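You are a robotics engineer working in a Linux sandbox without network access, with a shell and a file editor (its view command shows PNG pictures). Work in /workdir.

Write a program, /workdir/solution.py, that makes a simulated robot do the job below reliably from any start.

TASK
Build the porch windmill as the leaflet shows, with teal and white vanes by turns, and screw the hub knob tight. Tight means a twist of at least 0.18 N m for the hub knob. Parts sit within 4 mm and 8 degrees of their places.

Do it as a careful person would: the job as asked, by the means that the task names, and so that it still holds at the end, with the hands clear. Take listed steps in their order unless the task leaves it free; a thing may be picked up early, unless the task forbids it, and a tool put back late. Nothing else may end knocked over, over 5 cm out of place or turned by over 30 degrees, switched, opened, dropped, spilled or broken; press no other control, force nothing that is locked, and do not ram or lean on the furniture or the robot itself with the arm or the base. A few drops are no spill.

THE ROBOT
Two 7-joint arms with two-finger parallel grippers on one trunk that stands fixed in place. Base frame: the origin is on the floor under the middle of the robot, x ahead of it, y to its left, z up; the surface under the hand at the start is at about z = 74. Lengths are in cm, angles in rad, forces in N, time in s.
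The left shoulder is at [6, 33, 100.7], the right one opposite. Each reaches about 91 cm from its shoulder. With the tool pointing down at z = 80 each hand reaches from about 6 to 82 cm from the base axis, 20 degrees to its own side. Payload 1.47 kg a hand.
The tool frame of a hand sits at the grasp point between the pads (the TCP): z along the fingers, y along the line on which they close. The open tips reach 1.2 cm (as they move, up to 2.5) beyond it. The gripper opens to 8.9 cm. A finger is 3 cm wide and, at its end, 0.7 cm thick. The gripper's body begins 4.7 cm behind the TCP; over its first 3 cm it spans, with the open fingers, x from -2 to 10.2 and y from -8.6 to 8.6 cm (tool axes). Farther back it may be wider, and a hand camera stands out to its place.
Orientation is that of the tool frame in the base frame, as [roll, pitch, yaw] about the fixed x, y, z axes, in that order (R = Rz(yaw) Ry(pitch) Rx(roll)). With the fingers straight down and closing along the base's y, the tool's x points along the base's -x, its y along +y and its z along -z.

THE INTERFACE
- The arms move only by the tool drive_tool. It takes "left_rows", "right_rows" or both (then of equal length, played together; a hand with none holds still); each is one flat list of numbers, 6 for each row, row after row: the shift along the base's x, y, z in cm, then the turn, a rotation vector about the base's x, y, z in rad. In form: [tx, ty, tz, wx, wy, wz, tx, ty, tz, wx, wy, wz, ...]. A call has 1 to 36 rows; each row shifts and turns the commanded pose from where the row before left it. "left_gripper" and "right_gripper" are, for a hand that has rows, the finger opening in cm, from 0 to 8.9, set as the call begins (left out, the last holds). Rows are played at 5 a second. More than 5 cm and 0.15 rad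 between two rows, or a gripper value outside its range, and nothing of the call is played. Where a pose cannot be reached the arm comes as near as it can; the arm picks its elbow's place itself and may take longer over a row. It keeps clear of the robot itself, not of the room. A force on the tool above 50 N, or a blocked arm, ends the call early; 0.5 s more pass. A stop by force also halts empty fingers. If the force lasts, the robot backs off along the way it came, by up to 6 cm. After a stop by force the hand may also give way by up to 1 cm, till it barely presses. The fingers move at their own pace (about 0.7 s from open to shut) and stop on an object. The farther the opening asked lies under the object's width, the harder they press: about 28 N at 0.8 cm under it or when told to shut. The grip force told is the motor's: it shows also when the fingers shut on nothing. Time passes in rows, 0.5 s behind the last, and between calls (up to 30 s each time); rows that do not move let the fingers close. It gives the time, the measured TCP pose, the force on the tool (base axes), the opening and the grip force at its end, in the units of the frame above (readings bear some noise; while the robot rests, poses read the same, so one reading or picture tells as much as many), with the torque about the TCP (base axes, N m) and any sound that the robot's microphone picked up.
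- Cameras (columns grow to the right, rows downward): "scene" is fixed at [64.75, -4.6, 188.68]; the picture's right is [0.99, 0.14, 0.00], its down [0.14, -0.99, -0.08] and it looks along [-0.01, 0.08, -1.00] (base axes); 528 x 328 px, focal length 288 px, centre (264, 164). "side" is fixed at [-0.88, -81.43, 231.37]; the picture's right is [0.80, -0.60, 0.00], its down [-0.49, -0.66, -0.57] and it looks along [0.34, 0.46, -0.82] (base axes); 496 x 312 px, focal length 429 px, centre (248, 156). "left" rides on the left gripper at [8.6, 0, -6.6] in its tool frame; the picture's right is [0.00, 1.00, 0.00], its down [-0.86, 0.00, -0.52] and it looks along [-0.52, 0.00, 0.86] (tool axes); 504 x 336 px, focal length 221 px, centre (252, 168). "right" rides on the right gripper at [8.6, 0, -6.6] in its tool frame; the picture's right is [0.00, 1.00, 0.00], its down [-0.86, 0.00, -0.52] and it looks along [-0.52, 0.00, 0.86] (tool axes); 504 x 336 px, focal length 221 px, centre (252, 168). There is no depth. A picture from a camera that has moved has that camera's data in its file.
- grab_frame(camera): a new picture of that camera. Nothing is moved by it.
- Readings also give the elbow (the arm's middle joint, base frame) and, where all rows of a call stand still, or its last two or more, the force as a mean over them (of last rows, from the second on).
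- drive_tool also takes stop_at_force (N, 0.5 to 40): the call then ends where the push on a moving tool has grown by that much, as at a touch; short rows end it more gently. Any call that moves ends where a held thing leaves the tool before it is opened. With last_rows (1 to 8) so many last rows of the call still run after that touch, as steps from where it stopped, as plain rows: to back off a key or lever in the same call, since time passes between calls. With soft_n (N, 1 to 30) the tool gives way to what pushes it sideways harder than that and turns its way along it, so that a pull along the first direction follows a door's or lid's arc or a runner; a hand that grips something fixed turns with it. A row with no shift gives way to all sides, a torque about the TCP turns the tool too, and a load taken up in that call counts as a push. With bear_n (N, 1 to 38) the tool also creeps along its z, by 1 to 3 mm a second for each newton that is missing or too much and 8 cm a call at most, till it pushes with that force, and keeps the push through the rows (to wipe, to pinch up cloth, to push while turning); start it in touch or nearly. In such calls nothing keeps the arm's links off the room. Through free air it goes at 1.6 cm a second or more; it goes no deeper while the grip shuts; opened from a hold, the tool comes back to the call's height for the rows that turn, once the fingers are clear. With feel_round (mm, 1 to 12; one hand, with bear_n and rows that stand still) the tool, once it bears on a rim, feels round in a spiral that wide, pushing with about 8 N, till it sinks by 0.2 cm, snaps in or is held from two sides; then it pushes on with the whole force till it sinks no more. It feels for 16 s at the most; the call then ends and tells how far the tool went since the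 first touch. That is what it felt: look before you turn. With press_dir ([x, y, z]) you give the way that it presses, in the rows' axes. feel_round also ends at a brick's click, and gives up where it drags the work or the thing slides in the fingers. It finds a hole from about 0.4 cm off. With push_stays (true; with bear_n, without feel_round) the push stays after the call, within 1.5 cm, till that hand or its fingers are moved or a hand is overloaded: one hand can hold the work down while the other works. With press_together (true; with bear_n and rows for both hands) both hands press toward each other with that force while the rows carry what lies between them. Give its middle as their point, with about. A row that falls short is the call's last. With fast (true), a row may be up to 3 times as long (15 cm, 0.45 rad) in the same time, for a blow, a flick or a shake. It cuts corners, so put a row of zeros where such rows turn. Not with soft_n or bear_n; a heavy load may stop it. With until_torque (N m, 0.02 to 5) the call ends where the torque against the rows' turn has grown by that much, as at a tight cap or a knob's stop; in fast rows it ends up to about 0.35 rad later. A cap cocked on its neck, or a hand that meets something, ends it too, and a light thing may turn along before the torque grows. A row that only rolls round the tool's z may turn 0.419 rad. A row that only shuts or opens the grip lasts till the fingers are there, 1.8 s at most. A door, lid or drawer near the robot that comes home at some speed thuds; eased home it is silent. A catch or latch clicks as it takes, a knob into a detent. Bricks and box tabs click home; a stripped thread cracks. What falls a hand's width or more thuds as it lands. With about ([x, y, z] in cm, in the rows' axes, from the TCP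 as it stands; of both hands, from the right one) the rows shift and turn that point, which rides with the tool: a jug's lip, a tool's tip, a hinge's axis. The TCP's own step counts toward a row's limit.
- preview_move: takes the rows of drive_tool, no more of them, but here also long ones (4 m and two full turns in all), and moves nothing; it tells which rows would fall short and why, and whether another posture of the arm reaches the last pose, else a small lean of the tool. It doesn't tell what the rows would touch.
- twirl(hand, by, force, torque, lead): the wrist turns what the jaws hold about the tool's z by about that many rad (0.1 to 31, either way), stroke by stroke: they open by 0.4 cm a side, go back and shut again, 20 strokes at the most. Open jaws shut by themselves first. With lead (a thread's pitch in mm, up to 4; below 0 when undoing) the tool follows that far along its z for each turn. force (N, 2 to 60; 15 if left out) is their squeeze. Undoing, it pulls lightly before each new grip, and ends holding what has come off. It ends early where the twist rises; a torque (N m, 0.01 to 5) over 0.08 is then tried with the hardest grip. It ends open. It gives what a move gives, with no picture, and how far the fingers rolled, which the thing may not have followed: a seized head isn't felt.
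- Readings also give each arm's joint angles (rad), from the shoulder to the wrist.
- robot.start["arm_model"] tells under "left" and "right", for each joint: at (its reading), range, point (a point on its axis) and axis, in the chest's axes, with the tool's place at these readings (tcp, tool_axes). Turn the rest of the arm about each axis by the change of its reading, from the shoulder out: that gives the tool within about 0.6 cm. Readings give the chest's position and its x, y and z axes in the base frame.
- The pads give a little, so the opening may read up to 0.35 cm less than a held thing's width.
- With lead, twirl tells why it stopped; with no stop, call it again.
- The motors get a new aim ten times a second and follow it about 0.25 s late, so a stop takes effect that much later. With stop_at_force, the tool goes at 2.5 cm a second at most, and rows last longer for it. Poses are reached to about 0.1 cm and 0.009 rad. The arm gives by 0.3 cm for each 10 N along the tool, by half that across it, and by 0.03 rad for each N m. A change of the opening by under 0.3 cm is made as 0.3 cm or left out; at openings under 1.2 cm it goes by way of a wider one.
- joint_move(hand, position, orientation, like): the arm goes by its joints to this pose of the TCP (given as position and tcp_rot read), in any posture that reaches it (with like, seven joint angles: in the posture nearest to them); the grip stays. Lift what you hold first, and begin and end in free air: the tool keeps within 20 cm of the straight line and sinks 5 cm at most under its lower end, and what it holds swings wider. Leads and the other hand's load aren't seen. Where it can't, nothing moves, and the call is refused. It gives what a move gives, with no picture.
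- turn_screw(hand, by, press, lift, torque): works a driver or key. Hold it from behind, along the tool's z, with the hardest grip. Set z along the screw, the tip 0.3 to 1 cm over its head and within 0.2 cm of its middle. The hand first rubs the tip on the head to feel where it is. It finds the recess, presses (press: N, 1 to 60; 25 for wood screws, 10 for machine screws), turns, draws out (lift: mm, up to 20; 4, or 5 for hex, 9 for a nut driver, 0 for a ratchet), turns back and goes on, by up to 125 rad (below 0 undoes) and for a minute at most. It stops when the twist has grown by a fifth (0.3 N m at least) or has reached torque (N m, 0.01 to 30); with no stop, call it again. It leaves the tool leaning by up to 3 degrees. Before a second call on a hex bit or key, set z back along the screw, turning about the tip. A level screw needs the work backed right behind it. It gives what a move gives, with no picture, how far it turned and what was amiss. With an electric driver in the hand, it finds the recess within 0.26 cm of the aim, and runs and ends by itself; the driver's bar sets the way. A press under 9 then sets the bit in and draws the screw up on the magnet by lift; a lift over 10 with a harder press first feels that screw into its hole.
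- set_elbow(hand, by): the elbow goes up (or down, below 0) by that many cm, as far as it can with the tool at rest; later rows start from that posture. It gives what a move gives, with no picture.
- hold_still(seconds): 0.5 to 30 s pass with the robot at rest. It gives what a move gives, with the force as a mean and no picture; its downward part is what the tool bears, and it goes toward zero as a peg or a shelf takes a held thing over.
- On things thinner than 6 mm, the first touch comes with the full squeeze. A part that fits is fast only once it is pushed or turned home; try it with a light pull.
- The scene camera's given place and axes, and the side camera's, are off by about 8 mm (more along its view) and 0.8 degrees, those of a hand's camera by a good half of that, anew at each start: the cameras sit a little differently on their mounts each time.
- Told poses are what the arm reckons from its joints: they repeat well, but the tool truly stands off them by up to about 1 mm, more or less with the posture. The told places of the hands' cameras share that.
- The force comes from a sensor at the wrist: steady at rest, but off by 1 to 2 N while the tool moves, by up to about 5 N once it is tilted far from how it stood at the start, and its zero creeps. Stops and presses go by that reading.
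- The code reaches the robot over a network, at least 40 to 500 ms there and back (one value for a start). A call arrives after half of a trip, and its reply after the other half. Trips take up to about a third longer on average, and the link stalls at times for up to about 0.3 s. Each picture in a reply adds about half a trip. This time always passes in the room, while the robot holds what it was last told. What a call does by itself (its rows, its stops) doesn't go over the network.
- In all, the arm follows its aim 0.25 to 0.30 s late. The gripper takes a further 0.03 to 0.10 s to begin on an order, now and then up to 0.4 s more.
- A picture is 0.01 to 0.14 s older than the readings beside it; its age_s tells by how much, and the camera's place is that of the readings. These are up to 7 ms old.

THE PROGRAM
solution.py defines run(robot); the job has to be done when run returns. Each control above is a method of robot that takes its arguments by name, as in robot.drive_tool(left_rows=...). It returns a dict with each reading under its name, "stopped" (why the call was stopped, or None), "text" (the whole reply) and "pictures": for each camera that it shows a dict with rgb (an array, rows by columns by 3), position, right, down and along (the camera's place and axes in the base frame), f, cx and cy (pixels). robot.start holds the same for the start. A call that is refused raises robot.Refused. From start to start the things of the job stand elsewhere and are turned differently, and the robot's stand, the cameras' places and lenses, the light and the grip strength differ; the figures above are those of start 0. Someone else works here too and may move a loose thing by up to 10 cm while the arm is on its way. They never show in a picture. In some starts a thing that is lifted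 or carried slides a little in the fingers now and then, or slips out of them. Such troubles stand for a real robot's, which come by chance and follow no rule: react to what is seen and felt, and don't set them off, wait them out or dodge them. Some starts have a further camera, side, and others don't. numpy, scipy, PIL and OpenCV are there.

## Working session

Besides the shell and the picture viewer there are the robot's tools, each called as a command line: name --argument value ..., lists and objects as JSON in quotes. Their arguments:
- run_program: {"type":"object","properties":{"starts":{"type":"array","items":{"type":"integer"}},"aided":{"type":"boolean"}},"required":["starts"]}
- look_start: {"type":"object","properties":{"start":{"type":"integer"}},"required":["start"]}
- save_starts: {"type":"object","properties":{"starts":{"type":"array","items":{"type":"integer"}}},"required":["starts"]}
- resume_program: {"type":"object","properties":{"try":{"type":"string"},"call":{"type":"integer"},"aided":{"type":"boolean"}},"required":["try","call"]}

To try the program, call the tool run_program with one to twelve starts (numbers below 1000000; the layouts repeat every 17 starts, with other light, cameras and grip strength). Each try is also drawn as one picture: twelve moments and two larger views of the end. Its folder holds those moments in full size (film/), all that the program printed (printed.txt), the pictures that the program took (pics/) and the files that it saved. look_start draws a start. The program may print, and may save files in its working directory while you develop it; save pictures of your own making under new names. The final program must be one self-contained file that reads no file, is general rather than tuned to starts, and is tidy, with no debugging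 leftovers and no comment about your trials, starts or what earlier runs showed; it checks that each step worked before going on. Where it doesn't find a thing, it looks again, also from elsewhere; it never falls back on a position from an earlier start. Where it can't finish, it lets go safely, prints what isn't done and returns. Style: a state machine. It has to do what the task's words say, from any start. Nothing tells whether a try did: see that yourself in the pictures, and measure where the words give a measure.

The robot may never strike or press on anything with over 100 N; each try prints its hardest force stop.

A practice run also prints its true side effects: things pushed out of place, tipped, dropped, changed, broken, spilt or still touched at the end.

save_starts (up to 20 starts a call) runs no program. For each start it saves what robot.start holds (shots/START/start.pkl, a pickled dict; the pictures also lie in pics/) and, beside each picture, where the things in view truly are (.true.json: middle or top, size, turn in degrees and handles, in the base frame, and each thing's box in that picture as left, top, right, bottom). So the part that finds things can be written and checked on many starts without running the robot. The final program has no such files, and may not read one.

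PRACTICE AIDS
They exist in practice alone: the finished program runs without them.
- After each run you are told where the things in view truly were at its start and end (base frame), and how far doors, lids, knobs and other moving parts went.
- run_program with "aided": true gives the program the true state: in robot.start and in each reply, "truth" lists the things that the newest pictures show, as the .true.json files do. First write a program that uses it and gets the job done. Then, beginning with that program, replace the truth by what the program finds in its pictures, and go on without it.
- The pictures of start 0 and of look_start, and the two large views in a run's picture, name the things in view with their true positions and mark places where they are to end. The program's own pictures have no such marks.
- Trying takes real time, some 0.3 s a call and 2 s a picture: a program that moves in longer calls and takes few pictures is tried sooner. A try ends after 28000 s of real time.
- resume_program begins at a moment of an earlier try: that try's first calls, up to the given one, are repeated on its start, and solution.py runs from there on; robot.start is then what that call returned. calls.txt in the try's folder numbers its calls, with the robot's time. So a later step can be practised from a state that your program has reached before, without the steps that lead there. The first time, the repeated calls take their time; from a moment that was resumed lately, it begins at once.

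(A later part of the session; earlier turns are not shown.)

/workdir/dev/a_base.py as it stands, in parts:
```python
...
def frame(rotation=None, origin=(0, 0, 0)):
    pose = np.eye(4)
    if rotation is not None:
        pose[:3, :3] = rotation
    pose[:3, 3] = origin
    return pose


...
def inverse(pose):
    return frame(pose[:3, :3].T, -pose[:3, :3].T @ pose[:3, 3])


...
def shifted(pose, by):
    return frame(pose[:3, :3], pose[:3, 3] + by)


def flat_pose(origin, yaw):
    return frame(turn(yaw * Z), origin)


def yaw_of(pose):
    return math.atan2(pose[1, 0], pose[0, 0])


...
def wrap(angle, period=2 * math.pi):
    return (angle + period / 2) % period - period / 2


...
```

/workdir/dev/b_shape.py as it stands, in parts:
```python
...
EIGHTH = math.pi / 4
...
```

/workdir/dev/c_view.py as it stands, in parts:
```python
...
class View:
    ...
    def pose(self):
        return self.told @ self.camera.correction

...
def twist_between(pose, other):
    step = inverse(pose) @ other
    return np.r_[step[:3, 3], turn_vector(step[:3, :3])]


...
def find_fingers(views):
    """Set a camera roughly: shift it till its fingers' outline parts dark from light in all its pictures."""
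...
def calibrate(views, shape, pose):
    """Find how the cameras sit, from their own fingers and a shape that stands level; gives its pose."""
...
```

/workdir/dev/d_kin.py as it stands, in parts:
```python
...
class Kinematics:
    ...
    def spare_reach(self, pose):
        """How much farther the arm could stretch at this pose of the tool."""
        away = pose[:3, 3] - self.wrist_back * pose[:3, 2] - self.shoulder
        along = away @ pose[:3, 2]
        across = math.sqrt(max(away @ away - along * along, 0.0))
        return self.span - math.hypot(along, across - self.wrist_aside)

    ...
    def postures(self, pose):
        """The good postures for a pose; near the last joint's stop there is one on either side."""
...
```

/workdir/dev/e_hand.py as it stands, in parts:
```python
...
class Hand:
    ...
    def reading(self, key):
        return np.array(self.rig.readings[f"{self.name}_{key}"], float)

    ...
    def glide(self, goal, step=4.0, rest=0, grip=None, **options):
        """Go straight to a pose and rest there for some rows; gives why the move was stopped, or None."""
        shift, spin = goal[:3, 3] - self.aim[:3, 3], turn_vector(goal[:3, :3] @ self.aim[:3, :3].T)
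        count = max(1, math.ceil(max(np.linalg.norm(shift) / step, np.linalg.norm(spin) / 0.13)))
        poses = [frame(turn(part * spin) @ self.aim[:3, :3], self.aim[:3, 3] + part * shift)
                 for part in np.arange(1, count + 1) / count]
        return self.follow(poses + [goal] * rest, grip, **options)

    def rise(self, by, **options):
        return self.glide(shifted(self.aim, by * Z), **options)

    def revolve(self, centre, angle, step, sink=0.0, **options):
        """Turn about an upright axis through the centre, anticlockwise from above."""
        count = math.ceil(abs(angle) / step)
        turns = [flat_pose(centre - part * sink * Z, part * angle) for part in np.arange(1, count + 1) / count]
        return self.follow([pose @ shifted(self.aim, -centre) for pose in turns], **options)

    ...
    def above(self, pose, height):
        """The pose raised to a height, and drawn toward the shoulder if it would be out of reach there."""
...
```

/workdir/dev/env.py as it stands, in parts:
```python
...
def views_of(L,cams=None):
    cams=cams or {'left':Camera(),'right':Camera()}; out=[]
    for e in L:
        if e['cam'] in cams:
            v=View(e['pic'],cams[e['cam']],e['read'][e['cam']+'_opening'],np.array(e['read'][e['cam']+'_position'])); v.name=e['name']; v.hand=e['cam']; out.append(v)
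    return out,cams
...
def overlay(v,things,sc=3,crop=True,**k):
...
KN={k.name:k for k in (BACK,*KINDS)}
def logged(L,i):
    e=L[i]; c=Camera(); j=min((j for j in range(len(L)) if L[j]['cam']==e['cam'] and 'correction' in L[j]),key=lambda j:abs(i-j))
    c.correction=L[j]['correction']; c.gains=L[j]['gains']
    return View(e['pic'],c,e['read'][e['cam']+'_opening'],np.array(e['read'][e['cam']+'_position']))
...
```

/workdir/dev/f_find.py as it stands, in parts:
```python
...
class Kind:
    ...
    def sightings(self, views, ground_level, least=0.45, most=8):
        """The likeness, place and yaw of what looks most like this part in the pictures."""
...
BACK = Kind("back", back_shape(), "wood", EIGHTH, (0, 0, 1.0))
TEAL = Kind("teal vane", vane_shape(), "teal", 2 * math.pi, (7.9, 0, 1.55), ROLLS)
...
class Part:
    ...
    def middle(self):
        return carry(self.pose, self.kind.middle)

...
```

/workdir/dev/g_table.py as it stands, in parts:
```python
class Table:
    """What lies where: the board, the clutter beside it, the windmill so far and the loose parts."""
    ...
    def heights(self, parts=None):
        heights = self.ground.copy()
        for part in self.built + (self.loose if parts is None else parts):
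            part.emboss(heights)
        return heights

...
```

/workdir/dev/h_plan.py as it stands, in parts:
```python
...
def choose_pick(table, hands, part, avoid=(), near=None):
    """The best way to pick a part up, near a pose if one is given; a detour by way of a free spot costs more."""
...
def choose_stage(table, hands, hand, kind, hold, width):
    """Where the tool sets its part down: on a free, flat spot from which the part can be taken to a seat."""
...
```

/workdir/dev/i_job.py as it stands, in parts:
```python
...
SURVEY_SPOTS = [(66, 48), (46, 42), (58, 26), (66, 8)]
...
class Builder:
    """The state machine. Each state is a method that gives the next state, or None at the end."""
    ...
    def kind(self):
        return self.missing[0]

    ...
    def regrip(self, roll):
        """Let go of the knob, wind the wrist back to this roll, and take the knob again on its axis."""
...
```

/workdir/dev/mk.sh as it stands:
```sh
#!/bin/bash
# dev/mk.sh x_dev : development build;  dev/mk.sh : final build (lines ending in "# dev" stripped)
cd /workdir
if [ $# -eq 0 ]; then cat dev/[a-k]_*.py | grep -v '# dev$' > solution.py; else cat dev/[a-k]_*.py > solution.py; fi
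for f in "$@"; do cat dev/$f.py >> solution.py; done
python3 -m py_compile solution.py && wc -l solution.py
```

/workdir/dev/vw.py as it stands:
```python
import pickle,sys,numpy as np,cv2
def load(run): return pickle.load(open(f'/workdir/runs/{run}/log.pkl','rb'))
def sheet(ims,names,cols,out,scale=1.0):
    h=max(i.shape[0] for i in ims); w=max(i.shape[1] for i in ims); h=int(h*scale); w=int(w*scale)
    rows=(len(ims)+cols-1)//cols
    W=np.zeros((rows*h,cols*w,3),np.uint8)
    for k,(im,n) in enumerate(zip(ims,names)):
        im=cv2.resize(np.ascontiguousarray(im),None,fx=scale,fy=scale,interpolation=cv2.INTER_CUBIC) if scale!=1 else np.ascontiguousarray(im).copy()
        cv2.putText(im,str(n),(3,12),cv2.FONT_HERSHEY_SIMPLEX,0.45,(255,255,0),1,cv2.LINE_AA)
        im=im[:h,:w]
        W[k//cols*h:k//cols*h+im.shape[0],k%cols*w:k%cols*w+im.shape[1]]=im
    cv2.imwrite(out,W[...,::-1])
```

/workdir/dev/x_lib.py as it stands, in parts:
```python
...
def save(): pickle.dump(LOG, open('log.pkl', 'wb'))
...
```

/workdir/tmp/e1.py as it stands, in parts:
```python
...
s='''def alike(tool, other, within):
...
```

```bash
cd /workdir; cat > dev/lg.sh <<'E'
#!/bin/bash
# dev/lg.sh RUN : the unusual events of each start
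for d in /workdir/runs/$1_start*; do echo "--- $(basename $d)"; grep -E '!!|SETBACK|LOST|== (stage|search|press|shift|ease|give_up)|staged|not there|slide|bad width|^tighten|^check|way None|^pull|Traceback' $d/out.txt | cut -c1-${2:-150}; grep '^lowered' $d/out.txt | grep -vE '\] 0 ' | cut -c1-200; done
E
chmod +x dev/lg.sh; dev/lg.sh 019; echo; grep -v '^   #' runs/019_start38/out.txt | sed -n '1,400p' | tail -62 | cut -c1-220
```

```text
--- 019_start38
   !! 85.1 drive_tool ['stopped in row 3 (left hand): the held thing left the tool; the commanded pose is now the measured one']
LOST [56.96 12.   84.16]
== stage 223.9
staged [41.55 13.66 75.55] 0.18 None 1.0
== stage 280.6
way None
SETBACK joint_move was refused: it found no way there; nothing moved
== stage 286.1
way None
SETBACK joint_move was refused: it found no way there; nothing moved
== stage 288.2
way None
SETBACK joint_move was refused: it found no way there; nothing moved
== stage 290.3
way None
SETBACK joint_move was refused: it found no way there; nothing moved
== stage 292.2
way None
SETBACK joint_move was refused: it found no way there; nothing moved
   !! 293.9 drive_tool ['left hand out of reach, approached as far as the arm can: row 2 (row 2: the arm is stretched; short by 0.9 cm and 0.0 rad)']
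== stage 293.9
way None
SETBACK joint_move was refused: it found no way there; nothing moved
== give_up 293.9
--- 019_start47
== stage 205.1
staged [40.03 13.35 75.68] 0.34 None 0.7
== stage 297.6
staged [39.9  13.37 75.67] 0.3 None 2.0
way None
== stage 539.3
staged [40.11 13.44 75.6 ] 0.04 None -0.8
way None
bad width 0.0
way None
== stage 794.5
staged [38.55 13.47 75.3 ] 0.12 None -0.4
pull 3.7 
tighten zero 0.037 [0.   0.   0.17 0.22 0.25 0.3  0.27] 8.7 peak 0.276   
check [ 0.02 -0.05 -0.03  0.22 -0.1  -1.14] 0.92
check [ 0.   -0.01 -0.05  0.04  0.61  0.25] 0.61
lowered above 1.70 end 1.14 [ 0.2  0.1 -0.6] stopped in row 8 (left hand): the force on the tool changed by as much off [-0.11  0.08  1.71 -0.12  0.17 -0.1 ] 1 teal vane left
lowered above 1.66 end 1.14 [ 0.1  0.  -0.3] stopped in row 8 (left hand): the force on the tool changed by as much off [-0.07  0.06  1.69 -0.08  0.02 -0.07] 2 teal vane left
lowered above 1.81 end 1.16 [ 0.4  0.5 -0.1] stopped in row 6 (left hand): the force on the tool changed by as much off [-0.02  0.22  1.82  0.08 -0.2  -0.22] 3 teal vane left
lowered above 1.78 end 1.17 [-0.4  0.  -0.1] stopped in row 7 (left hand): the force on the tool changed by as much off [-0.1   0.11  1.79  0.16 -0.14 -0.21] 4 teal vane left
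lowered above 1.18 end 1.16 [-0.2  0.3 -0.2]  off [ 0.04  0.08  1.14 -0.26 -0.08 -0.21] 5 teal vane left
lowered above 1.65 end 1.16 [-0.1  0.3 -0.4] stopped in row 9 (right hand): the force on the tool changed by as muc off [ 0.02 -0.03  1.66  0.01  0.03  0.05] 1 teal vane right
lowered above 1.16 end 1.16 [-0.9  1.1 -0.4]  off [ 0.04 -0.08  1.15  0.03  0.14  0.07] 2 teal vane right
--- 019_start49
way None
way None
   !! 554.5 joint_move ['heard: thud', 'stopped (right hand): the held thing left the tool; the commanded pose is now the measured one']
SETBACK the right hand did not get to its goal: stopped (right hand): the held thing left the tool; the commanded pose is now the measured one
LOST [70.25 -3.01 91.68]
== ease 614.8
way None
pull 4.1 
tighten zero -0.007 [0.   0.   0.11 0.11 0.06 0.11 0.09 0.14 0.16 0.21 0.23 0.2  0.29 0.31] 6.1 peak 0.264   
check [ 0.   -0.02 -0.01  0.19  0.18 -1.47] 0.98
check [-0.01  0.   -0.06 -0.17  0.75  2.21] 0.73
lowered above 1.63 end 1.09 [-0.5  0.7  0. ] stopped in row 9 (left hand): the force on the tool changed by as much off [ 0.01 -0.04  1.63  0.04  0.02  0.05] 1 teal vane left
lowered above 1.69 end 1.08 [-0.7  0.7  0.3] stopped in row 8 (left hand): the force on the tool changed by as much off [ 0.04 -0.1   1.7   0.06  0.05  0.04] 2 teal vane left
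lowered above 1.55 end 1.09 [-0.7  0.2 -0.4] stopped in row 9 (left hand): the force on the tool changed by as much off [ 0.09 -0.05  1.62  0.01  0.08  0.09] 3 teal vane left
lowered above 1.63 end 1.09 [-0.2  0.2 -0.1] stopped in row 9 (left hand): the force on the tool changed by as much off [-0.03 -0.08  1.61 -0.01  0.07  0.15] 4 teal vane left
lowered above 1.82 end 1.09 [-0.6  0.4  0.5] stopped in row 9 (left hand): the force on the tool changed by as much off [ 0.17 -0.13  1.82 -0.07  0.02 -0.25] 5 teal vane left
lowered above 1.13 end 1.09 [-0.7  0.   0.1]  off [-0.    0.04  1.12 -0.09  0.05 -0.3 ] 6 teal vane left
lowered above 1.15 end 1.14 [-0.2  0.1 -0.5]  off [0.02 0.02 1.15 0.08 0.21 0.1 ] 1 white vane right
--- 019_start50
way None
== stage 489.1
staged [38.38 13.61 75.83] 0.43 stopped in row 10 (right hand): the force on the tool changed by as much as was asked; the commanded pose now lies on 
way None
way None
way None
== ease 660.9
way None
pull 3.8 
tighten zero 0.065 [ 0.    0.    0.11  0.08  0.08  0.07  0.04 -0.04  0.08  0.17  0.2   0.23  0.17  0.22  0.21  0.15] 5.4 peak 0.212   
tighten zero 0.062 [0.   0.   0.11 0.07 0.08 0.11 0.09 0.06 0.08 0.05] 6.6 peak 0.091   
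tighten zero 0.075 [ 0.    0.    0.15  0.14  0.12  0.07  0.   -0.03  0.05  0.03  0.08  0.14  0.22  0.18  0.2   0.15] 4.0 peak 0.202   
tighten zero 0.038 [0.   0.   0.07 0.02 0.09 0.06 0.05 0.12 0.17] 7.1 peak 0.116   
tighten zero 0.018 [0.   0.   0.26 0.29 0.23] 4.6 peak 0.262   
check [-0.04 -0.06 -0.02  0.27 -0.2  -2.13] 0.95
check [-0.   -0.03 -0.02 -0.08  0.51 -0.45] 0.66
lowered above 1.64 end 1.06 [0.1 0.3 0.1] stopped in row 9 (left hand): the force on the tool changed by as much off [ 0.08  0.03  1.64  0.32  0.37 -0.18] 1 teal vane left
lowered above 1.64 end 1.10 [0.  0.6 0.6] stopped in row 9 (left hand): the force on the tool changed by as much off [ 0.08 -0.03  1.63  0.21  0.03  0.2 ] 2 teal vane left
lowered above 1.66 end 1.13 [-0.2  0.3  1.5] stopped in row 8 (left hand): the force on the tool changed by as much off [ 0.11  0.02  1.66 -0.1  -0.01  0.14] 3 teal vane left
lowered above 1.22 end 1.14 [0.1 0.1 0.6]  off [ 0.02 -0.    1.22  0.12  0.31  0.3 ] 4 teal vane left
lowered above 1.66 end 1.06 [0.  0.7 0.8] stopped in row 8 (left hand): the force on the tool changed by as much off [-0.02  0.09  1.62 -0.03  0.13  0.03] 1 white vane left
lowered above 1.06 end 1.08 [0.6 0.9 1.1]  off [ 0.04 -0.01  1.06 -0.3   0.02 -0.03] 2 white vane left
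lowered above 1.76 end 1.21 [0.7 0.1 0.3] stopped in row 7 (right hand): the force on the tool changed by as muc off [-0.16  0.03  1.76 -0.15  0.32  0.05] 1 white vane right
lowered above 1.89 end 1.23 [0.3 0.2 0.4] stopped in row 8 (right hand): the force on the tool changed by as muc off [ 0.01 -0.11  1.89 -0.26 -0.15 -0.14] 2 white vane right
lowered above 1.85 end 1.25 [0.8 0.6 0.1] stopped in row 8 (right hand): the force on the tool changed by as muc off [ 0.    0.03  1.88  0.19 -0.09 -0.19] 3 white vane right
lowered above 1.86 end 1.25 [0.4 0.2 0.3] stopped in row 5 (right hand): the force on the tool changed by as muc off [-0.11 -0.02  1.87  0.17  0.02 -0.11] 4 white vane right
lowered above 1.84 end 1.25 [0.3 0.2 0.4] stopped in row 7 (right hand): the force on the tool changed by as muc off [ 0.06 -0.11  1.88  0.05  0.37  0.01] 5 white vane right
lowered above 1.81 end 1.26 [ 0.4  0.  -0.1] stopped in row 7 (right hand): the force on the tool changed by as muc off [-0.06  0.07  1.81 -0.07 -0.03 -0.29] 6 white vane right

== hover 178.1
way [82.1 82.1 82.1 87.1 87.1 87.1]
hold [ 0.    0.01  0.04 -0.01  0.42 -0.14] [0.79 0.74 0.72 0.72 0.01 0.68] 1.31
back [-0.09 -0.21  0.03  0.    0.    0.06] 0.89
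== lower 185.2
lowered above 0.98 end 1.04 [-0.1 -0.2  0. ]  off [-0.01  0.04  1.    0.19  0.14  0.06] 0 teal vane left
== verify 192.8
back [-0.03  0.   -0.02  0.    0.    0.01] 0.93
seated [-0.05 -0.01  0.03  0.06 -0.02  0.18] 0.92 
== select 199.5
== inspect 199.5
teal vane [78.24 31.34 76.3 ] moved [ 0.13 -0.03 -0.11] match 0.89 tilt 0.07
== approach 207.6
pick left cost 8.0 open 2.9 [  -2.55    0.     -3.32    0.     -0.   -180.  ] change [-0.01  0.05  0.02  0.6   0.16  0.14] 0.85
== grasp 213.7
down None [0.02 0.05 0.  ] 0.0 0.82
== weigh_up 222.6
hold [ 0.04  0.04 -0.02 -0.04  0.32 -0.31] [0.76 0.74 0.72 0.72 0.61 0.67] 1.31
== stage 223.9
way [82.2 82.2 82.1 82.1 82.1 82.1 82.  82. ]
hold [-0.03  0.02  0.01 -0.22 -0.17 -0.17] [0.54 0.44 0.42 0.43 0.39 0.39] 1.29
staged [41.55 13.66 75.55] 0.18 None 1.0
== review 238.8
back [ 0.09  0.02  0.14  0.    0.   -0.17] 0.96
review [0.81 0.83]
== select 250.5
== inspect 250.5
teal vane [80.12 21.09 76.26] moved [-0.01 -0.01  0.  ] match 0.92 tilt 0.61
== approach 262.3
pick left cost 11.1 open 2.9 [  -3.06   -0.     -3.18  -46.59   -0.   -173.87] change [-0.02 -0.01  0.07  0.53  0.08  0.04] 0.78
== grasp 270.6
down None [-0.    0.01 -0.08] 0.1 0.57
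== weigh_up 279.3
hold [-0.12 -0.02 -0.08 -0.16  0.87  0.1 ] [ 0.45  0.51  0.49  0.49 -0.02  0.18] 1.31
== stage 280.6
way None
SETBACK joint_move was refused: it found no way there; nothing moved
== recover 283.5
== stage 286.1
way None
SETBACK joint_move was refused: it found no way there; nothing moved
== recover 286.1
== stage 288.2
way None
SETBACK joint_move was refused: it found no way there; nothing moved
== recover 288.2
== stage 290.3
way None
SETBACK joint_move was refused: it found no way there; nothing moved
== recover 290.3
== stage 292.2
way None
SETBACK joint_move was refused: it found no way there; nothing moved
== recover 292.2
   !! 293.9 drive_tool ['left hand out of reach, approached as far as the arm can: row 2 (row 2: the arm is stretched; short by 0.9 cm and 0.0 rad)']
== stage 293.9
way None
SETBACK joint_move was refused: it found no way there; nothing moved
== give_up 293.9
== withdraw 308.4
== report 314.9
cpu 17.5
```

```bash
cd /workdir && cat > tmp/q1.py <<'E'
exec(open('/workdir/dev/env.py').read())
for r in ['018_start3','018_start7','018_start11','019_start47','019_start49','019_start50','019_start38']:
    L=load(r)
    g={h:max(e['read'][h+'_gripper_force'] for e in L) for h in ('left','right')}
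    print(r,g,'knob opening',[round(e['read'][e['cam']+'_opening'],2) for e in L[-4:]])
E
python3 tmp/q1.py; grep -h -E '^stroke|^drift' runs/019_start50/out.txt | cut -c1-110; for s in 47 49 50 38; do grep '^cal' runs/019_start$s/out.txt; grep '^lowered' runs/019_start$s/out.txt | grep -E '\] 0 ' | sed -E 's/lowered above ([^ ]*) end ([^ ]*) .*off (\[[^]]*\])/\1 \2 \3/' ; done
```

```text
018_start3 {'left': 28.3, 'right': 28.3} knob opening [4.21, 2.6, 2.6, 2.6]
018_start7 {'left': 28.3, 'right': 28.6} knob opening [4.22, 2.58, 2.58, 2.58]
018_start11 {'left': 28.7, 'right': 28.4} knob opening [4.21, 2.67, 2.67, 2.67]
019_start47 {'left': 28.6, 'right': 28.8} knob opening [2.6, 2.6, 2.6, 8.84]
019_start49 {'left': 26.2, 'right': 26.6} knob opening [2.69, 2.69, 2.69, 8.87]
019_start50 {'left': 21.3, 'right': 21.5} knob opening [2.68, 2.68, 2.68, 8.88]
019_start38 {'left': 28.5, 'right': 0.2} knob opening [8.88, 5.89, 2.88, 1.31]
stroke 0.65 turns [-0.4 -0.9  4.1] 0.04 85.31 
drift [ 0.01 -0.03 -0.07] [0.2 0.  0.2]
stroke 1.27 turns [-2.8 -0.4  7.3] 0.04 85.37 
drift [-0.01 -0.11 -0.03] [0.3 0.7 0.6]
stroke 1.88 turns [3.4 2.2 4. ] 0.05 85.28 
drift [-0.06 -0.07 -0.2 ] [0.2 0.2 0.3]
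stroke 2.49 turns [-1.9 -5.8  8.4] 0.06 85.23 
drift [ 0.02 -0.03  0.05] [ 0.2 -0.1 -0.1]
stroke 3.11 turns [-2.2  2.7  8.9] 0.04 85.29 
drift [-0.09 -0.07 -0.18] [ 0.1 -0.3  0.1]
stroke 3.72 turns [-2.5 -5.2  8.6] 0.04 85.08 
drift [-0.09 -0.05 -0.09] [0.4 0.1 0.1]
stroke 4.34 turns [-4.9 -1.5  6.9] 0.04 85.0 
drift [-0.07 -0.02 -0.06] [ 0.3 -0.2  0.1]
stroke 4.71 turns [-0.4 -0.2  0.2] 0.11 84.97 stopped in row 15 (right hand): the torque grew by the amount as
drift [0. 0. 0.] [ 0.2 -0.1 -0.1]
drift [ 0.03  0.06 -0.06] [ 0.3 -0.3  0.3]
drift [0.02 0.07 0.04] [ 0.3 -0.1  0.2]
stroke 4.84 turns [0.7 0.2 0. ] 0.0 84.83 stopped in row 3 (right hand): the torque grew by the amount asked; 
drift [-0.02 -0.01 -0.12] [ 0.2 -0.2  0.2]
drift [-0.04 -0.04  0.02] [ 0.4 -0.2  0. ]
drift [-0.03 -0.02  0.03] [0.4 0.  0. ]
cal [68.31 -7.62 74.88] [array([ 0.22,  0.03, -0.78, -0.52,  0.33, -0.16]), array([ 0.25,  0.07, -0.06,  0.62,  0.53, -0.16])] [0.64, 0.98]
1.78 1.12 [-0.18  0.23  1.81  0.3   0.56 -0.05] 0 teal vane left
1.02 1.06 [ 0.    0.02  1.04  0.08  0.08 -0.04] 0 teal vane right
1.10 1.06 [ 0.06  0.02  1.1   0.03 -0.17  0.01] 0 teal vane right
1.71 1.16 [ 0.08 -0.05  1.7   0.   -0.02 -0.03] 0 teal vane right
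1.06 1.04 [-0.05 -0.    1.07 -0.05  0.01 -0.11] 0 white vane right
1.08 1.10 [-0.02  0.01  1.06  0.1  -0.23 -0.11] 0 white vane left
1.09 1.02 [-0.02 -0.05  1.1  -0.01  0.07  0.25] 0 white vane right
1.15 1.17 [ 0.07 -0.01  1.11 -0.13 -0.17 -0.34] 0 white vane right
-0.01 0.05 [ 0.    0.03 -0.02  0.08 -0.1   0.11] 0 hoop right
0.18 0.05 [ 0.1   0.    0.17 -0.22  0.21  0.19] 0 disc right
0.07 0.05 [-0.03  0.09  0.07  0.11  0.13 -0.18] 0 star right
-0.20 -0.35 [-0.17 -0.01 -0.22  0.03 -0.03  0.  ] 0 knob right
cal [62.96  7.09 74.84] [array([-0.6 ,  0.24,  0.09, -0.05,  0.3 ,  0.07]), array([-0.05,  0.28,  0.12, -0.19,  0.3 , -0.41])] [0.99, 0.98]
1.59 1.09 [ 0.05 -0.06  1.58  0.01  0.    0.03] 0 teal vane left
1.09 1.08 [-0.04  0.04  1.1   0.16  0.08 -0.01] 0 teal vane left
1.04 1.13 [-0.05 -0.02  1.08  0.08  0.23  0.03] 0 teal vane left
1.05 1.11 [ 0.08 -0.01  1.06 -0.01  0.05 -0.05] 0 teal vane left
1.58 1.13 [ 0.01  0.    1.65  0.    0.18 -0.14] 0 white vane right
1.00 1.06 [ 0.07 -0.    1.03 -0.22 -0.1  -0.17] 0 white vane right
1.11 1.13 [-0.    0.04  1.11  0.1  -0.21 -0.13] 0 white vane left
1.08 1.02 [ 0.07 -0.06  1.06  0.02  0.06 -0.32] 0 white vane left
0.03 0.05 [-0.02  0.01  0.03  0.12  0.11  0.1 ] 0 hoop right
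1.01 0.05 [ 0.06  0.03  0.98  0.07  0.15 -0.29] 0 disc right
0.03 0.05 [-0.05 -0.09  0.07 -0.08  0.32 -0.13] 0 star right
-0.09 -0.35 [-0.03 -0.08 -0.11 -0.03 -0.04  0.04] 0 knob right
cal [62.67  2.73 74.92] [array([-0.23, -0.34,  0.53, -0.32, -0.41, -0.02]), array([-0.15, -0.36, -0.2 , -0.06, -0.13, -0.43])] [0.98, 0.97]
1.60 1.04 [ 0.1  -0.01  1.63  0.11  0.19 -0.01] 0 teal vane left
1.05 1.04 [ 0.03 -0.02  1.06  0.   -0.08 -0.04] 0 teal vane left
1.31 1.16 [ 0.06 -0.    1.29  0.17  0.28  0.04] 0 teal vane left
1.05 1.07 [-0.07 -0.    1.04  0.   -0.17 -0.03] 0 teal vane left
1.12 1.09 [-0.02  0.    1.12  0.22  0.07 -0.22] 0 white vane right
1.16 1.10 [-0.01  0.02  1.2  -0.06  0.16 -0.12] 0 white vane left
1.65 1.07 [ 0.02  0.1   1.64  0.03  0.11 -0.08] 0 white vane left
1.86 1.19 [ 0.01 -0.04  1.87 -0.07 -0.14 -0.01] 0 white vane right
1.10 1.06 [-0.01  0.02  1.1   0.03  0.03 -0.17] 0 white vane left
0.03 0.05 [ 0.02 -0.01  0.02 -0.16  0.2  -0.06] 0 hoop right
0.96 0.05 [-0.1   0.01  0.97  0.12  0.06 -0.18] 0 disc right
0.05 0.05 [ 0.06  0.05  0.04 -0.1   0.18  0.3 ] 0 star right
-0.04 -0.35 [-0.04  0.02 -0.06  0.03 -0.13  0.02] 0 knob right
cal [67.9  -7.94 74.76] [array([-0.34, -0.24,  0.18, -0.5 , -0.15,  0.5 ]), array([ 0.25,  0.48, -0.9 , -0.09, -0.34, -0.08])] [0.85, 0.45]
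1.07 1.07 [-0.02  0.09  1.09  0.15  0.22  0.25] 0 teal vane left
0.98 1.04 [-0.01  0.04  1.    0.19  0.14  0.06] 0 teal vane left
```

```bash
cd /workdir && grep -n -B22 -A6 '1.86 end 1.19' runs/019_start50/out.txt | cut -c1-170 | grep -v '^[0-9]*-=='; grep -A12 '== stage 489' runs/019_start50/out.txt | cut -c1-170
```

```text
205-back [-0.02 -0.02  0.    0.    0.   -0.12] 0.91
206-seated [-0.05 -0.    0.05 -0.11 -0.39  0.01] 0.92 
207-   #70
210-white vane [ 41.55 -32.46  75.63] moved [0.   0.01 0.17] match 0.86 tilt 36.95
211-   #71
213-pick right cost 1.5 open 2.9 [-2.55 -0.   -3.32  0.    0.    0.  ] change [-0.02  0.06 -0.14 -1.43 -0.79 -0.51] 0.77
214-   #72
216-down None [-0.05 -0.02 -0.01] 0.0 0.59
217-   #73
219-hold [-0.1   0.05  0.03 -0.04 -0.27 -0.5 ] [0.49 0.41 0.19 0.39 0.03 0.14] 1.33
220-   #74
222-way None
223-hold [-0.18  0.01  0.03 -0.01 -0.29 -0.12] [0.42 0.38 0.35 0.23 0.06 0.18] 1.33
224-   #75
225-back [0.09 0.02 0.01 0.   0.   0.08] 0.88
227:lowered above 1.86 end 1.19 [0.1 0.5 0.1] stopped in row 7 (right hand): the force on the tool changed by as muc off [ 0.01 -0.04  1.87 -0.07 -0.14 -0.01] 0 white van
229-hold [-0.06 -0.02  0.03 -0.03  0.15  1.09] [0.43 0.38 0.36 0.19 0.08 0.18] 1.33
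230-   #77
231-back [-0.   -0.    0.02  0.    0.   -0.07] 0.87
233-lowered above 1.76 end 1.21 [0.7 0.1 0.3] stopped in row 7 (right hand): the force on the tool changed by as muc off [-0.16  0.03  1.76 -0.15  0.32  0.05] 1 white van
== stage 489.1
way [87.1 87.1 87.1 87.1 87.1 86.  86.  84.9 84.9 82.5 82.  82. ]
hold [ 0.09 -0.03  0.01 -0.01  0.15  0.6 ] [ 0.29  0.27  0.25  0.06  0.1  -0.01] 1.27
   #90
staged [38.38 13.61 75.83] 0.43 stopped in row 10 (right hand): the force on the tool changed by as much as was asked; the commanded pose now lies on the row's line, as f
== review 505.7
back [-0.07 -0.01 -0.    0.    0.   -0.02] 0.92
review [0.92 0.92 0.88 0.87 0.93 0.94 0.93]
== select 515.5
== inspect 515.5
white vane [38.91 13.85 75.59] moved [ 0.53  0.24 -0.23] match 0.91 tilt 0.43
   #92
== approach 522.3
```

```bash
cd /workdir && cat > dev/t_see.py <<'E'
exec(open('/workdir/dev/env.py').read())
L=load(sys.argv[1]); ims=[]
for i in eval(sys.argv[2]):
    v=logged(L,i); ims.append(overlay(v,[(KN[k].shape,p) for k,p in L[i].get('fits',[])[-1:]],int(sys.argv[4]) if len(sys.argv)>4 else 2,crop=False) if L[i].get('fits') else cv2.resize(v.rgb.astype(np.uint8),None,fx=2,fy=2))
sheet(ims,[str(i) for i in eval(sys.argv[2])],int(sys.argv[3]),'/workdir/tmp/a.png',1.0)
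E
python3 dev/t_see.py 019_start50 "[73,74,75,70]" 2
```

```text
(no output)
```

View /workdir/tmp/a.png

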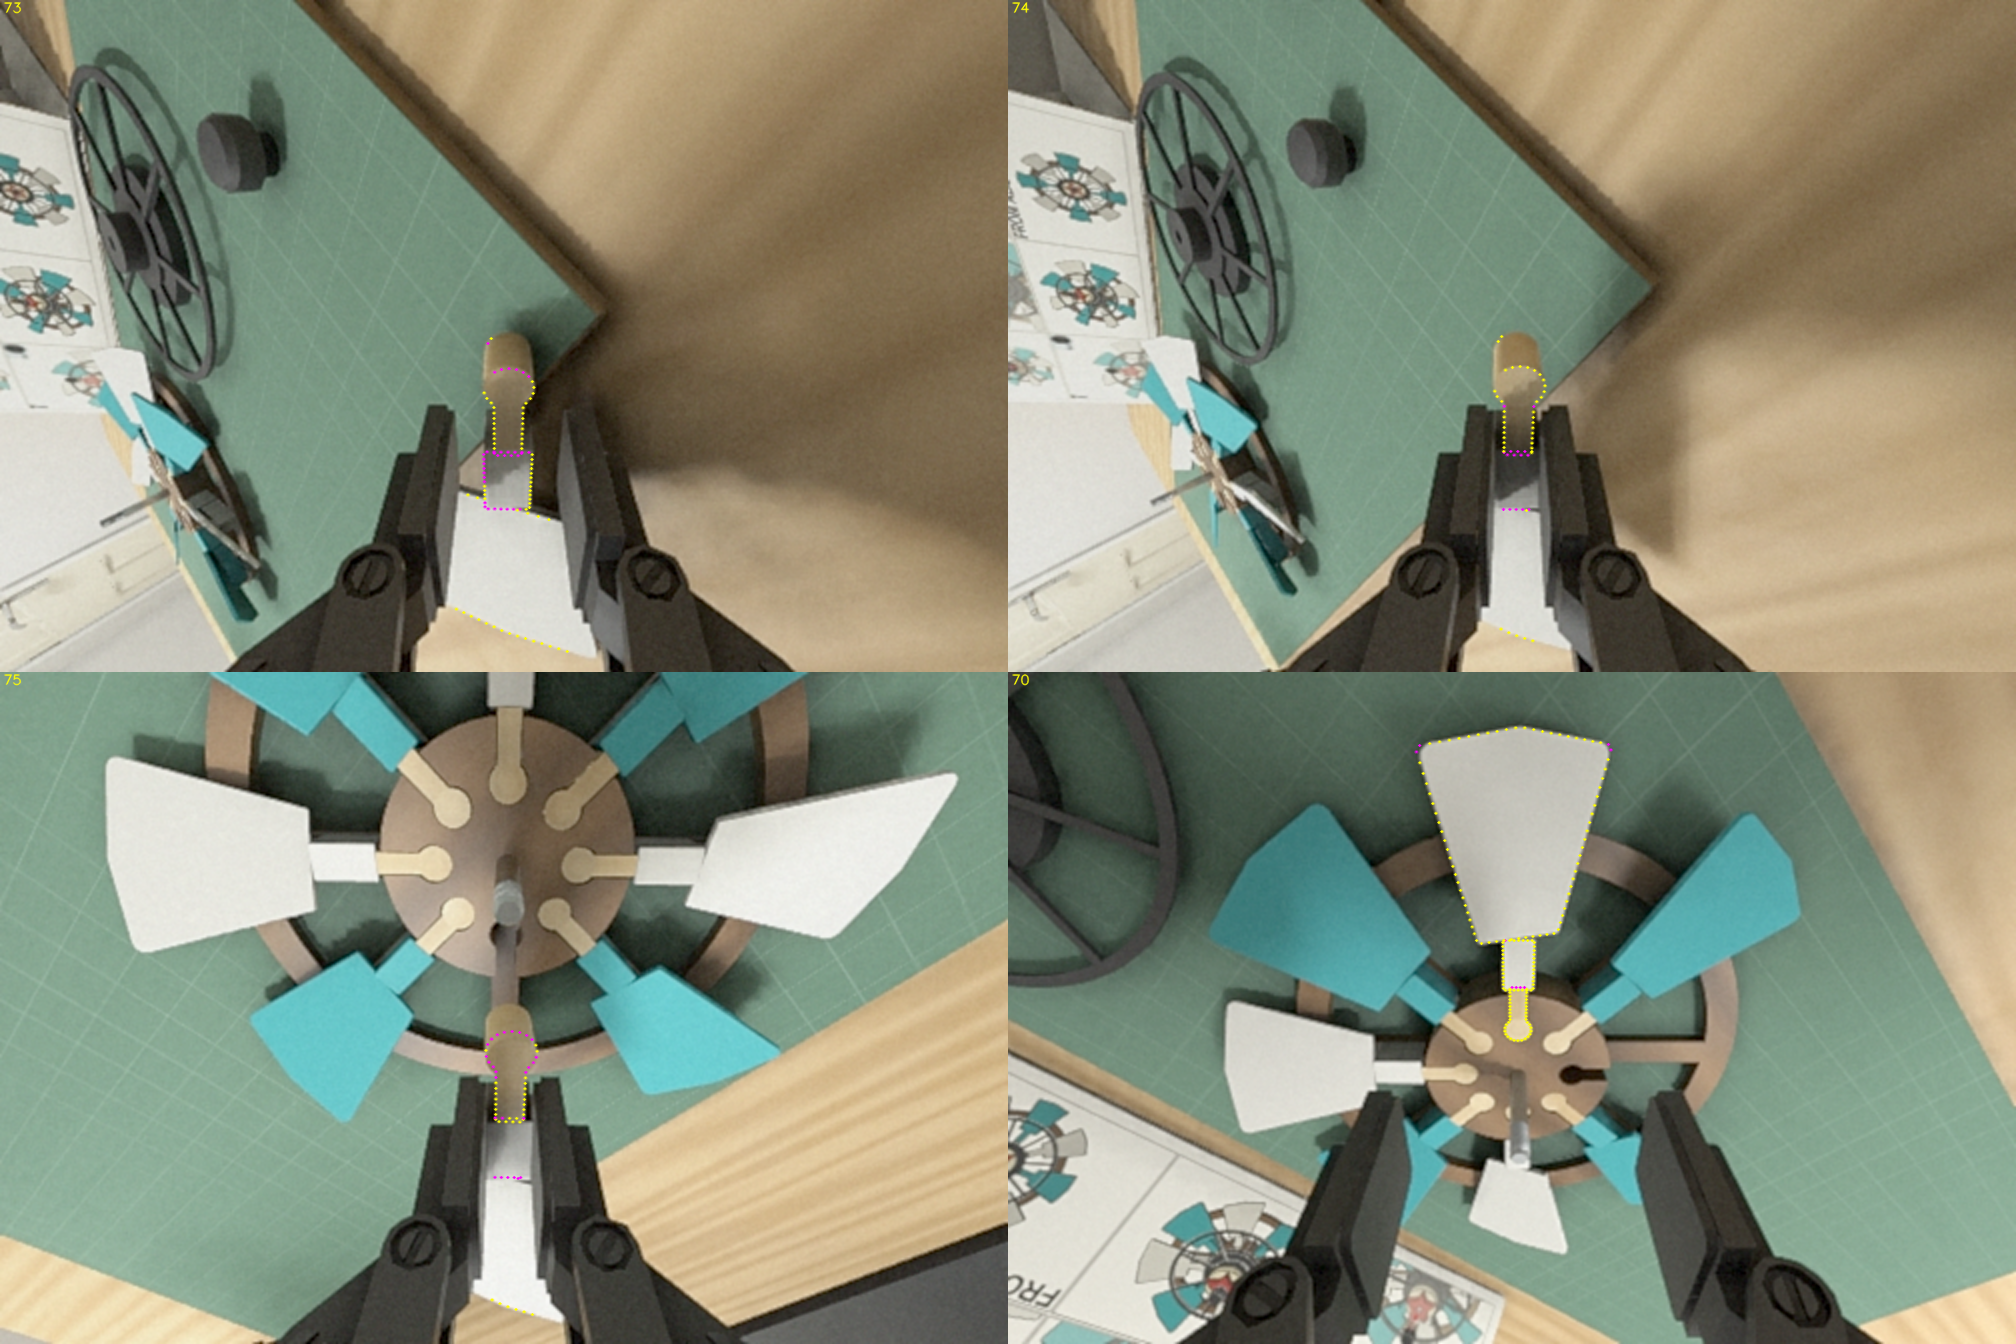

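```bash
cd /workdir && sed -n '148,166p' runs/019_start38/calls.txt | cut -c1-260; ls shots | tr '\n' ' '
```

```text
148 260.1 s joint_move
149 262.3 s drive_tool
150 262.6 s grab_frame
151 264.6 s drive_tool
152 268.8 s joint_move
153 270.6 s drive_tool
154 271.0 s grab_frame
155 272.7 s drive_tool
156 275.5 s drive_tool
157 275.9 s grab_frame
158 277.8 s drive_tool
159 279.3 s drive_tool
160 280.6 s drive_tool
161 280.9 s grab_frame
162 283.5 s drive_tool
163 286.1 s drive_tool
164 288.2 s drive_tool
165 290.3 s drive_tool
166 292.2 s drive_tool
0 1 10 11 12 13 14 15 16 2 3 4 5 6 7 8 9 
```

```bash
cd /workdir && cat > dev/mock.py <<'E'
exec(open('/workdir/dev/env.py').read())
def note(*a): pass
def tw(a,b):
    t=twist_between(a,b); return np.r_[t[:3],np.degrees(t[3:])]
def keep(t): pass
def draw(*a): pass
class Fake:
    def __init__(s,start): s.start=start
def rebuilt(run,layout):
    """Builder with the table made from a run's survey pictures."""
    B=Builder(Fake(pickle.load(open(f'/workdir/shots/{layout}/start.pkl','rb')))); L=load(run); n=2*len(SURVEY_SPOTS)
    V,cams=views_of(L[:n+2],{h.name:h.camera for h in B.hands})
    for h in cams: find_fingers([v for v in V[:n] if v.hand==h])
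    _,spot,yaw=next(BACK.sightings(V[:n],75.0,0.2,1))
    back=calibrate(V[:n],BACK.shape,flat_pose([*spot[:2],75.0],wrap(yaw,EIGHTH))); back=calibrate(V,BACK.shape,back)
    B.table=Table(V[:n],flat_pose(back[:3,3],wrap(yaw_of(back),EIGHTH))); B.V=V; B.L=L
    return B
def place_hand(B,hand,pose):
    j=hand.kinematics.postures(pose)[0]; r=B.rig.readings=dict(B.rig.readings)
    r[hand.name+'_joint angles']=j; r[hand.name+'_position']=pose[:3,3]; r[hand.name+'_tcp_rot']=Rotation.from_matrix(pose[:3,:3]).as_euler('xyz'); hand.aim=pose
def rpy(p): return np.r_[p[:3,3],np.degrees(Rotation.from_matrix(p[:3,:3]).as_euler('xyz'))].round(1)
E
cat > tmp/q2.py <<'E'
exec(open('/workdir/dev/mock.py').read())
B=rebuilt('019_start38',4); T=B.table
print([(p.kind.name,p.middle.round(1)) for p in T.loose])
part=max(T.loose,key=lambda p:p.middle[0]*(p.kind is TEAL))
pick=choose_pick(T,B.hands,part); print(pick.cost,rpy(pick.tool),pick.hand.kinematics.spare_reach(pick.tool),pick.hand.kinematics.postures(pick.tool))
T.loose.remove(part); hold=inverse(pick.tool)@part.pose
T.loose.append(Part(TEAL,flat_pose([49.9,18,74],-2.6)))
t=time.time(); tool=choose_stage(T,B.hands,pick.hand,TEAL,hold,1.27); print(time.time()-t,None if tool is None else (rpy(tool),pick.hand.kinematics.postures(tool)))
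h=pick.hand; place_hand(B,h,shifted(pick.tool,3*Z))
print(rpy(h.above(h.aim,T.safe_height)),rpy(h.above(tool,T.safe_height)),h.kinematics.postures(h.above(tool,T.safe_height)))
print(B.L[-1]['read']['left_joint angles'],B.L[-1]['read']['left_position'])
from PIL import Image
h=T.heights(); c=T.clutter; z=h.min()
Image.fromarray(np.dstack([np.clip((c-z)*20,0,255),np.clip((h-z)*60,0,255),T.bare*90]).astype(np.uint8)[::-1]).save('/workdir/tmp/a.png')
E
python3 tmp/q2.py
```

```text
[('white vane', array([62.2, 21.7, 76.3])), ('disc', array([ 81.2, -50.4,  75.6])), ('teal vane', array([80. , 21.1, 76.3])), ('white vane', array([ 55.9, -31.8,  76.3])), ('teal vane', array([62.2, 12. , 76.3])), ('teal vane', array([62.2, 31.3, 76.4])), ('white vane', array([78.2, 12.1, 76.3])), ('knob', array([ 63.9, -51.5,  76. ])), ('white vane', array([ 55.9, -46.8,  76.4])), ('teal vane', array([78.1, 31.4, 76.4])), ('star', array([ 70.9, -52.4,  75.4])), ('hoop', array([ 74.1, -32.9,  75.9]))]
11.141592653589793 [  84.7   22.4   77.9  179.8   29.9 -164.5] 3.2354986532253633 [array([ 0.257,  1.127, -0.156,  1.033, -0.2  ,  0.531, -2.498])]
0.046041250228881836 (array([  43.9,  -15.3,   77. , -180. ,   30. , -120. ]), [array([ 1.153,  0.961, -0.144,  1.201, -0.343,  1.279, -0.892])])
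[  84.7   22.4   90.4  179.8   29.9 -164.5] [  43.9  -15.3   90.4 -180.    30.  -120. ] [array([ 1.146,  0.807, -0.121,  1.086, -0.36 ,  1.532, -0.98 ])]
[0.218, 1.073, -0.089, 1.037, -0.255, 0.578, -2.487] [84.84, 22.43, 80.88]
```

View /workdir/tmp/a.png

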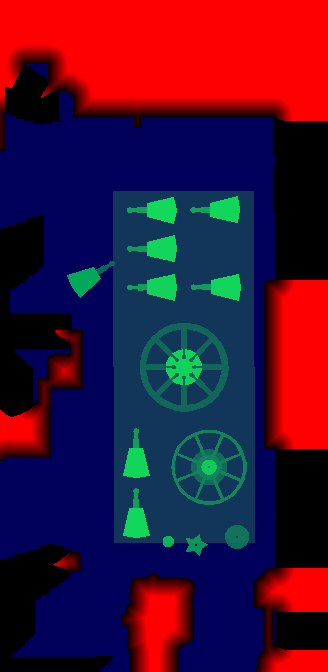

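```bash
cd /workdir && grep -n -E '== (tighten|run_down|engage)' runs/019_start50/out.txt | head -3; awk '$2>855 && $2<885' runs/019_start50/calls.txt | head -30 | tr '\n' ';'
cat > dev/x8.py <<'E'


def _run(robot):
    import types
    B = Builder(robot); hand = B.hand = B.hands[1]; centre = np.array([62.67, 2.75, 74.92])
    T = {t['name']: t for t in robot.r.grab_frame(camera='right')['truth']}
    note({k: (v['centre'], v['yaw']) for k, v in T.items()}, hand.pose[:3, 3], hand.roll)
    centre[:2] = hand.pose[:2, 3]
    B.table = types.SimpleNamespace(back=frame(None, centre)); B.pick = types.SimpleNamespace(width=2.64); B.turned = 40; B.hold = np.eye(4)
    def yaws():
        T = {t['name']: t for t in robot.r.grab_frame(camera='right')['truth']}
        return [T[n]['yaw'] if n in T else None for n in ('hub knob', 'windmill back', 'barn star')]
    def series(name, press, count, step=-0.05):
        B.regrip(min(hand.roll, -0.5)); hand.rise(-press, step=0.3); hand.rise(0.0, rest=5)
        zero = hand.twist; note(name, 'zero', zero, 'push', hand.push, yaws(), hand.opening)
        for k in range(count):
            hand.revolve(centre, step, 0.05); hand.rise(0.0, rest=5)
            note('  ', k, 'tw %.3f' % (hand.twist - zero), hand.reading('ft_force'), 'open %.2f' % hand.opening, 'z %.2f' % hand.pose[2, 3], yaws())
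        hand.glide(shifted(hand.aim, (hand.pose[2, 3] - hand.aim[2, 3]) * Z), 0.3, grip=4.0)
    series('no press', 0.0, 16)
    series('press .45', 0.45, 14)
    series('press 1.0', 1.0, 8)
    B.regrip(-0.5)
    r = robot.r.twirl(hand='right', by=0.8, force=60, torque=0.3); B.rig.readings = r; hand.aim = hand.pose
    note([l for l in r['text'].split('\n') if 'left' not in l and 'chest' not in l], yaws())
    series('undo', 0.3, 12, 0.05)
E
dev/mk.sh x_dev x8
```

```text
407:== engage 747.5
410:== run_down 758.6
425:== tighten 864.7
551 855.6 s drive_tool;552 858.5 s drive_tool;553 859.9 s drive_tool;554 861.2 s drive_tool;555 864.7 s drive_tool;556 866.0 s drive_tool;557 866.9 s drive_tool;558 868.1 s drive_tool;559 869.4 s drive_tool;560 870.7 s drive_tool;561 871.6 s drive_tool;562 872.4 s drive_tool;563 873.3 s drive_tool;564 874.2 s drive_tool;565 875.1 s drive_tool;566 876.0 s drive_tool;567 876.9 s drive_tool;568 877.8 s drive_tool;569 878.6 s drive_tool;570 879.5 s drive_tool;571 880.4 s drive_tool;572 881.3 s drive_tool;573 882.2 s drive_tool;574 883.0 s drive_tool;575 884.0 s drive_tool;576 884.9 s drive_tool;1942 solution.py
```

resume_program --try "019_start50" --call 555 --aided true

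```text
start 50: the program ran to its end; ended at 1065 s after 189 calls; force stops 0; side effects: none; picture: runs/020_start50/film.png
truly, at the start (base frame, cm): windmill back middle [62.7, 2.7, 78.7], turned -90.0 degrees; windmill vane middle [54.6, 22.7, 76.3], turned 0.0 degrees; windmill vane middle [70.6, 22.8, 76.3], turned 0.0 degrees; windmill vane middle [54.5, 32.4, 76.3], turned 0.0 degrees; windmill vane middle [70.5, 32.5, 76.3], turned 0.0 degrees; windmill vane middle [54.5, 42.1, 76.3], turned 0.0 degrees; windmill vane middle [70.5, 42.2, 76.3], turned 0.0 degrees; windmill vane middle [49.3, -22.2, 76.3], turned 2.0 degrees; windmill vane middle [42.9, -34.5, 75.7], turned 121.0 degrees; spoked hoop middle [69.0, -22.2, 76.1], turned -90.0 degrees; hub disc middle [75.4, -41.1, 75.4], turned 42.0 degrees; barn star middle [65.6, -41.4, 75.3], turned -25.0 degrees; hub knob middle [58.8, -35.8, 76.0], turned -90.0 degrees; project board middle [62.7, 2.7, 74.4], turned -90.0 degrees
truly, at the end (base frame, cm): windmill back middle [62.6, 2.7, 78.7], turned -156.0 degrees; windmill vane middle [70.1, 5.9, 77.1], turned 23.0 degrees; windmill vane middle [55.0, 5.6, 77.1], turned 159.0 degrees; windmill vane middle [70.3, -0.2, 77.1], turned -20.0 degrees; windmill vane middle [59.2, 10.1, 77.1], turned 115.0 degrees; windmill vane middle [65.9, -4.7, 77.1], turned -66.0 degrees; windmill vane middle [55.1, -0.6, 77.1], turned -157.0 degrees; windmill vane middle [59.7, -5.0, 77.1], turned -112.0 degrees; windmill vane middle [65.5, 10.3, 77.1], turned 70.0 degrees; spoked hoop middle [62.7, 2.6, 78.7], turned 159.0 degrees; hub disc middle [62.7, 2.6, 80.4], turned 112.0 degrees; barn star middle [62.8, 2.9, 81.3], turned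 -13.0 degrees; hub knob middle [62.6, 2.7, 82.9], turned 162.0 degrees; project board middle [62.7, 2.7, 74.4], turned -90.0 degrees; porch windmill leaflet middle [92.5, 0.8, 87.3], turned -89.0 degrees
```

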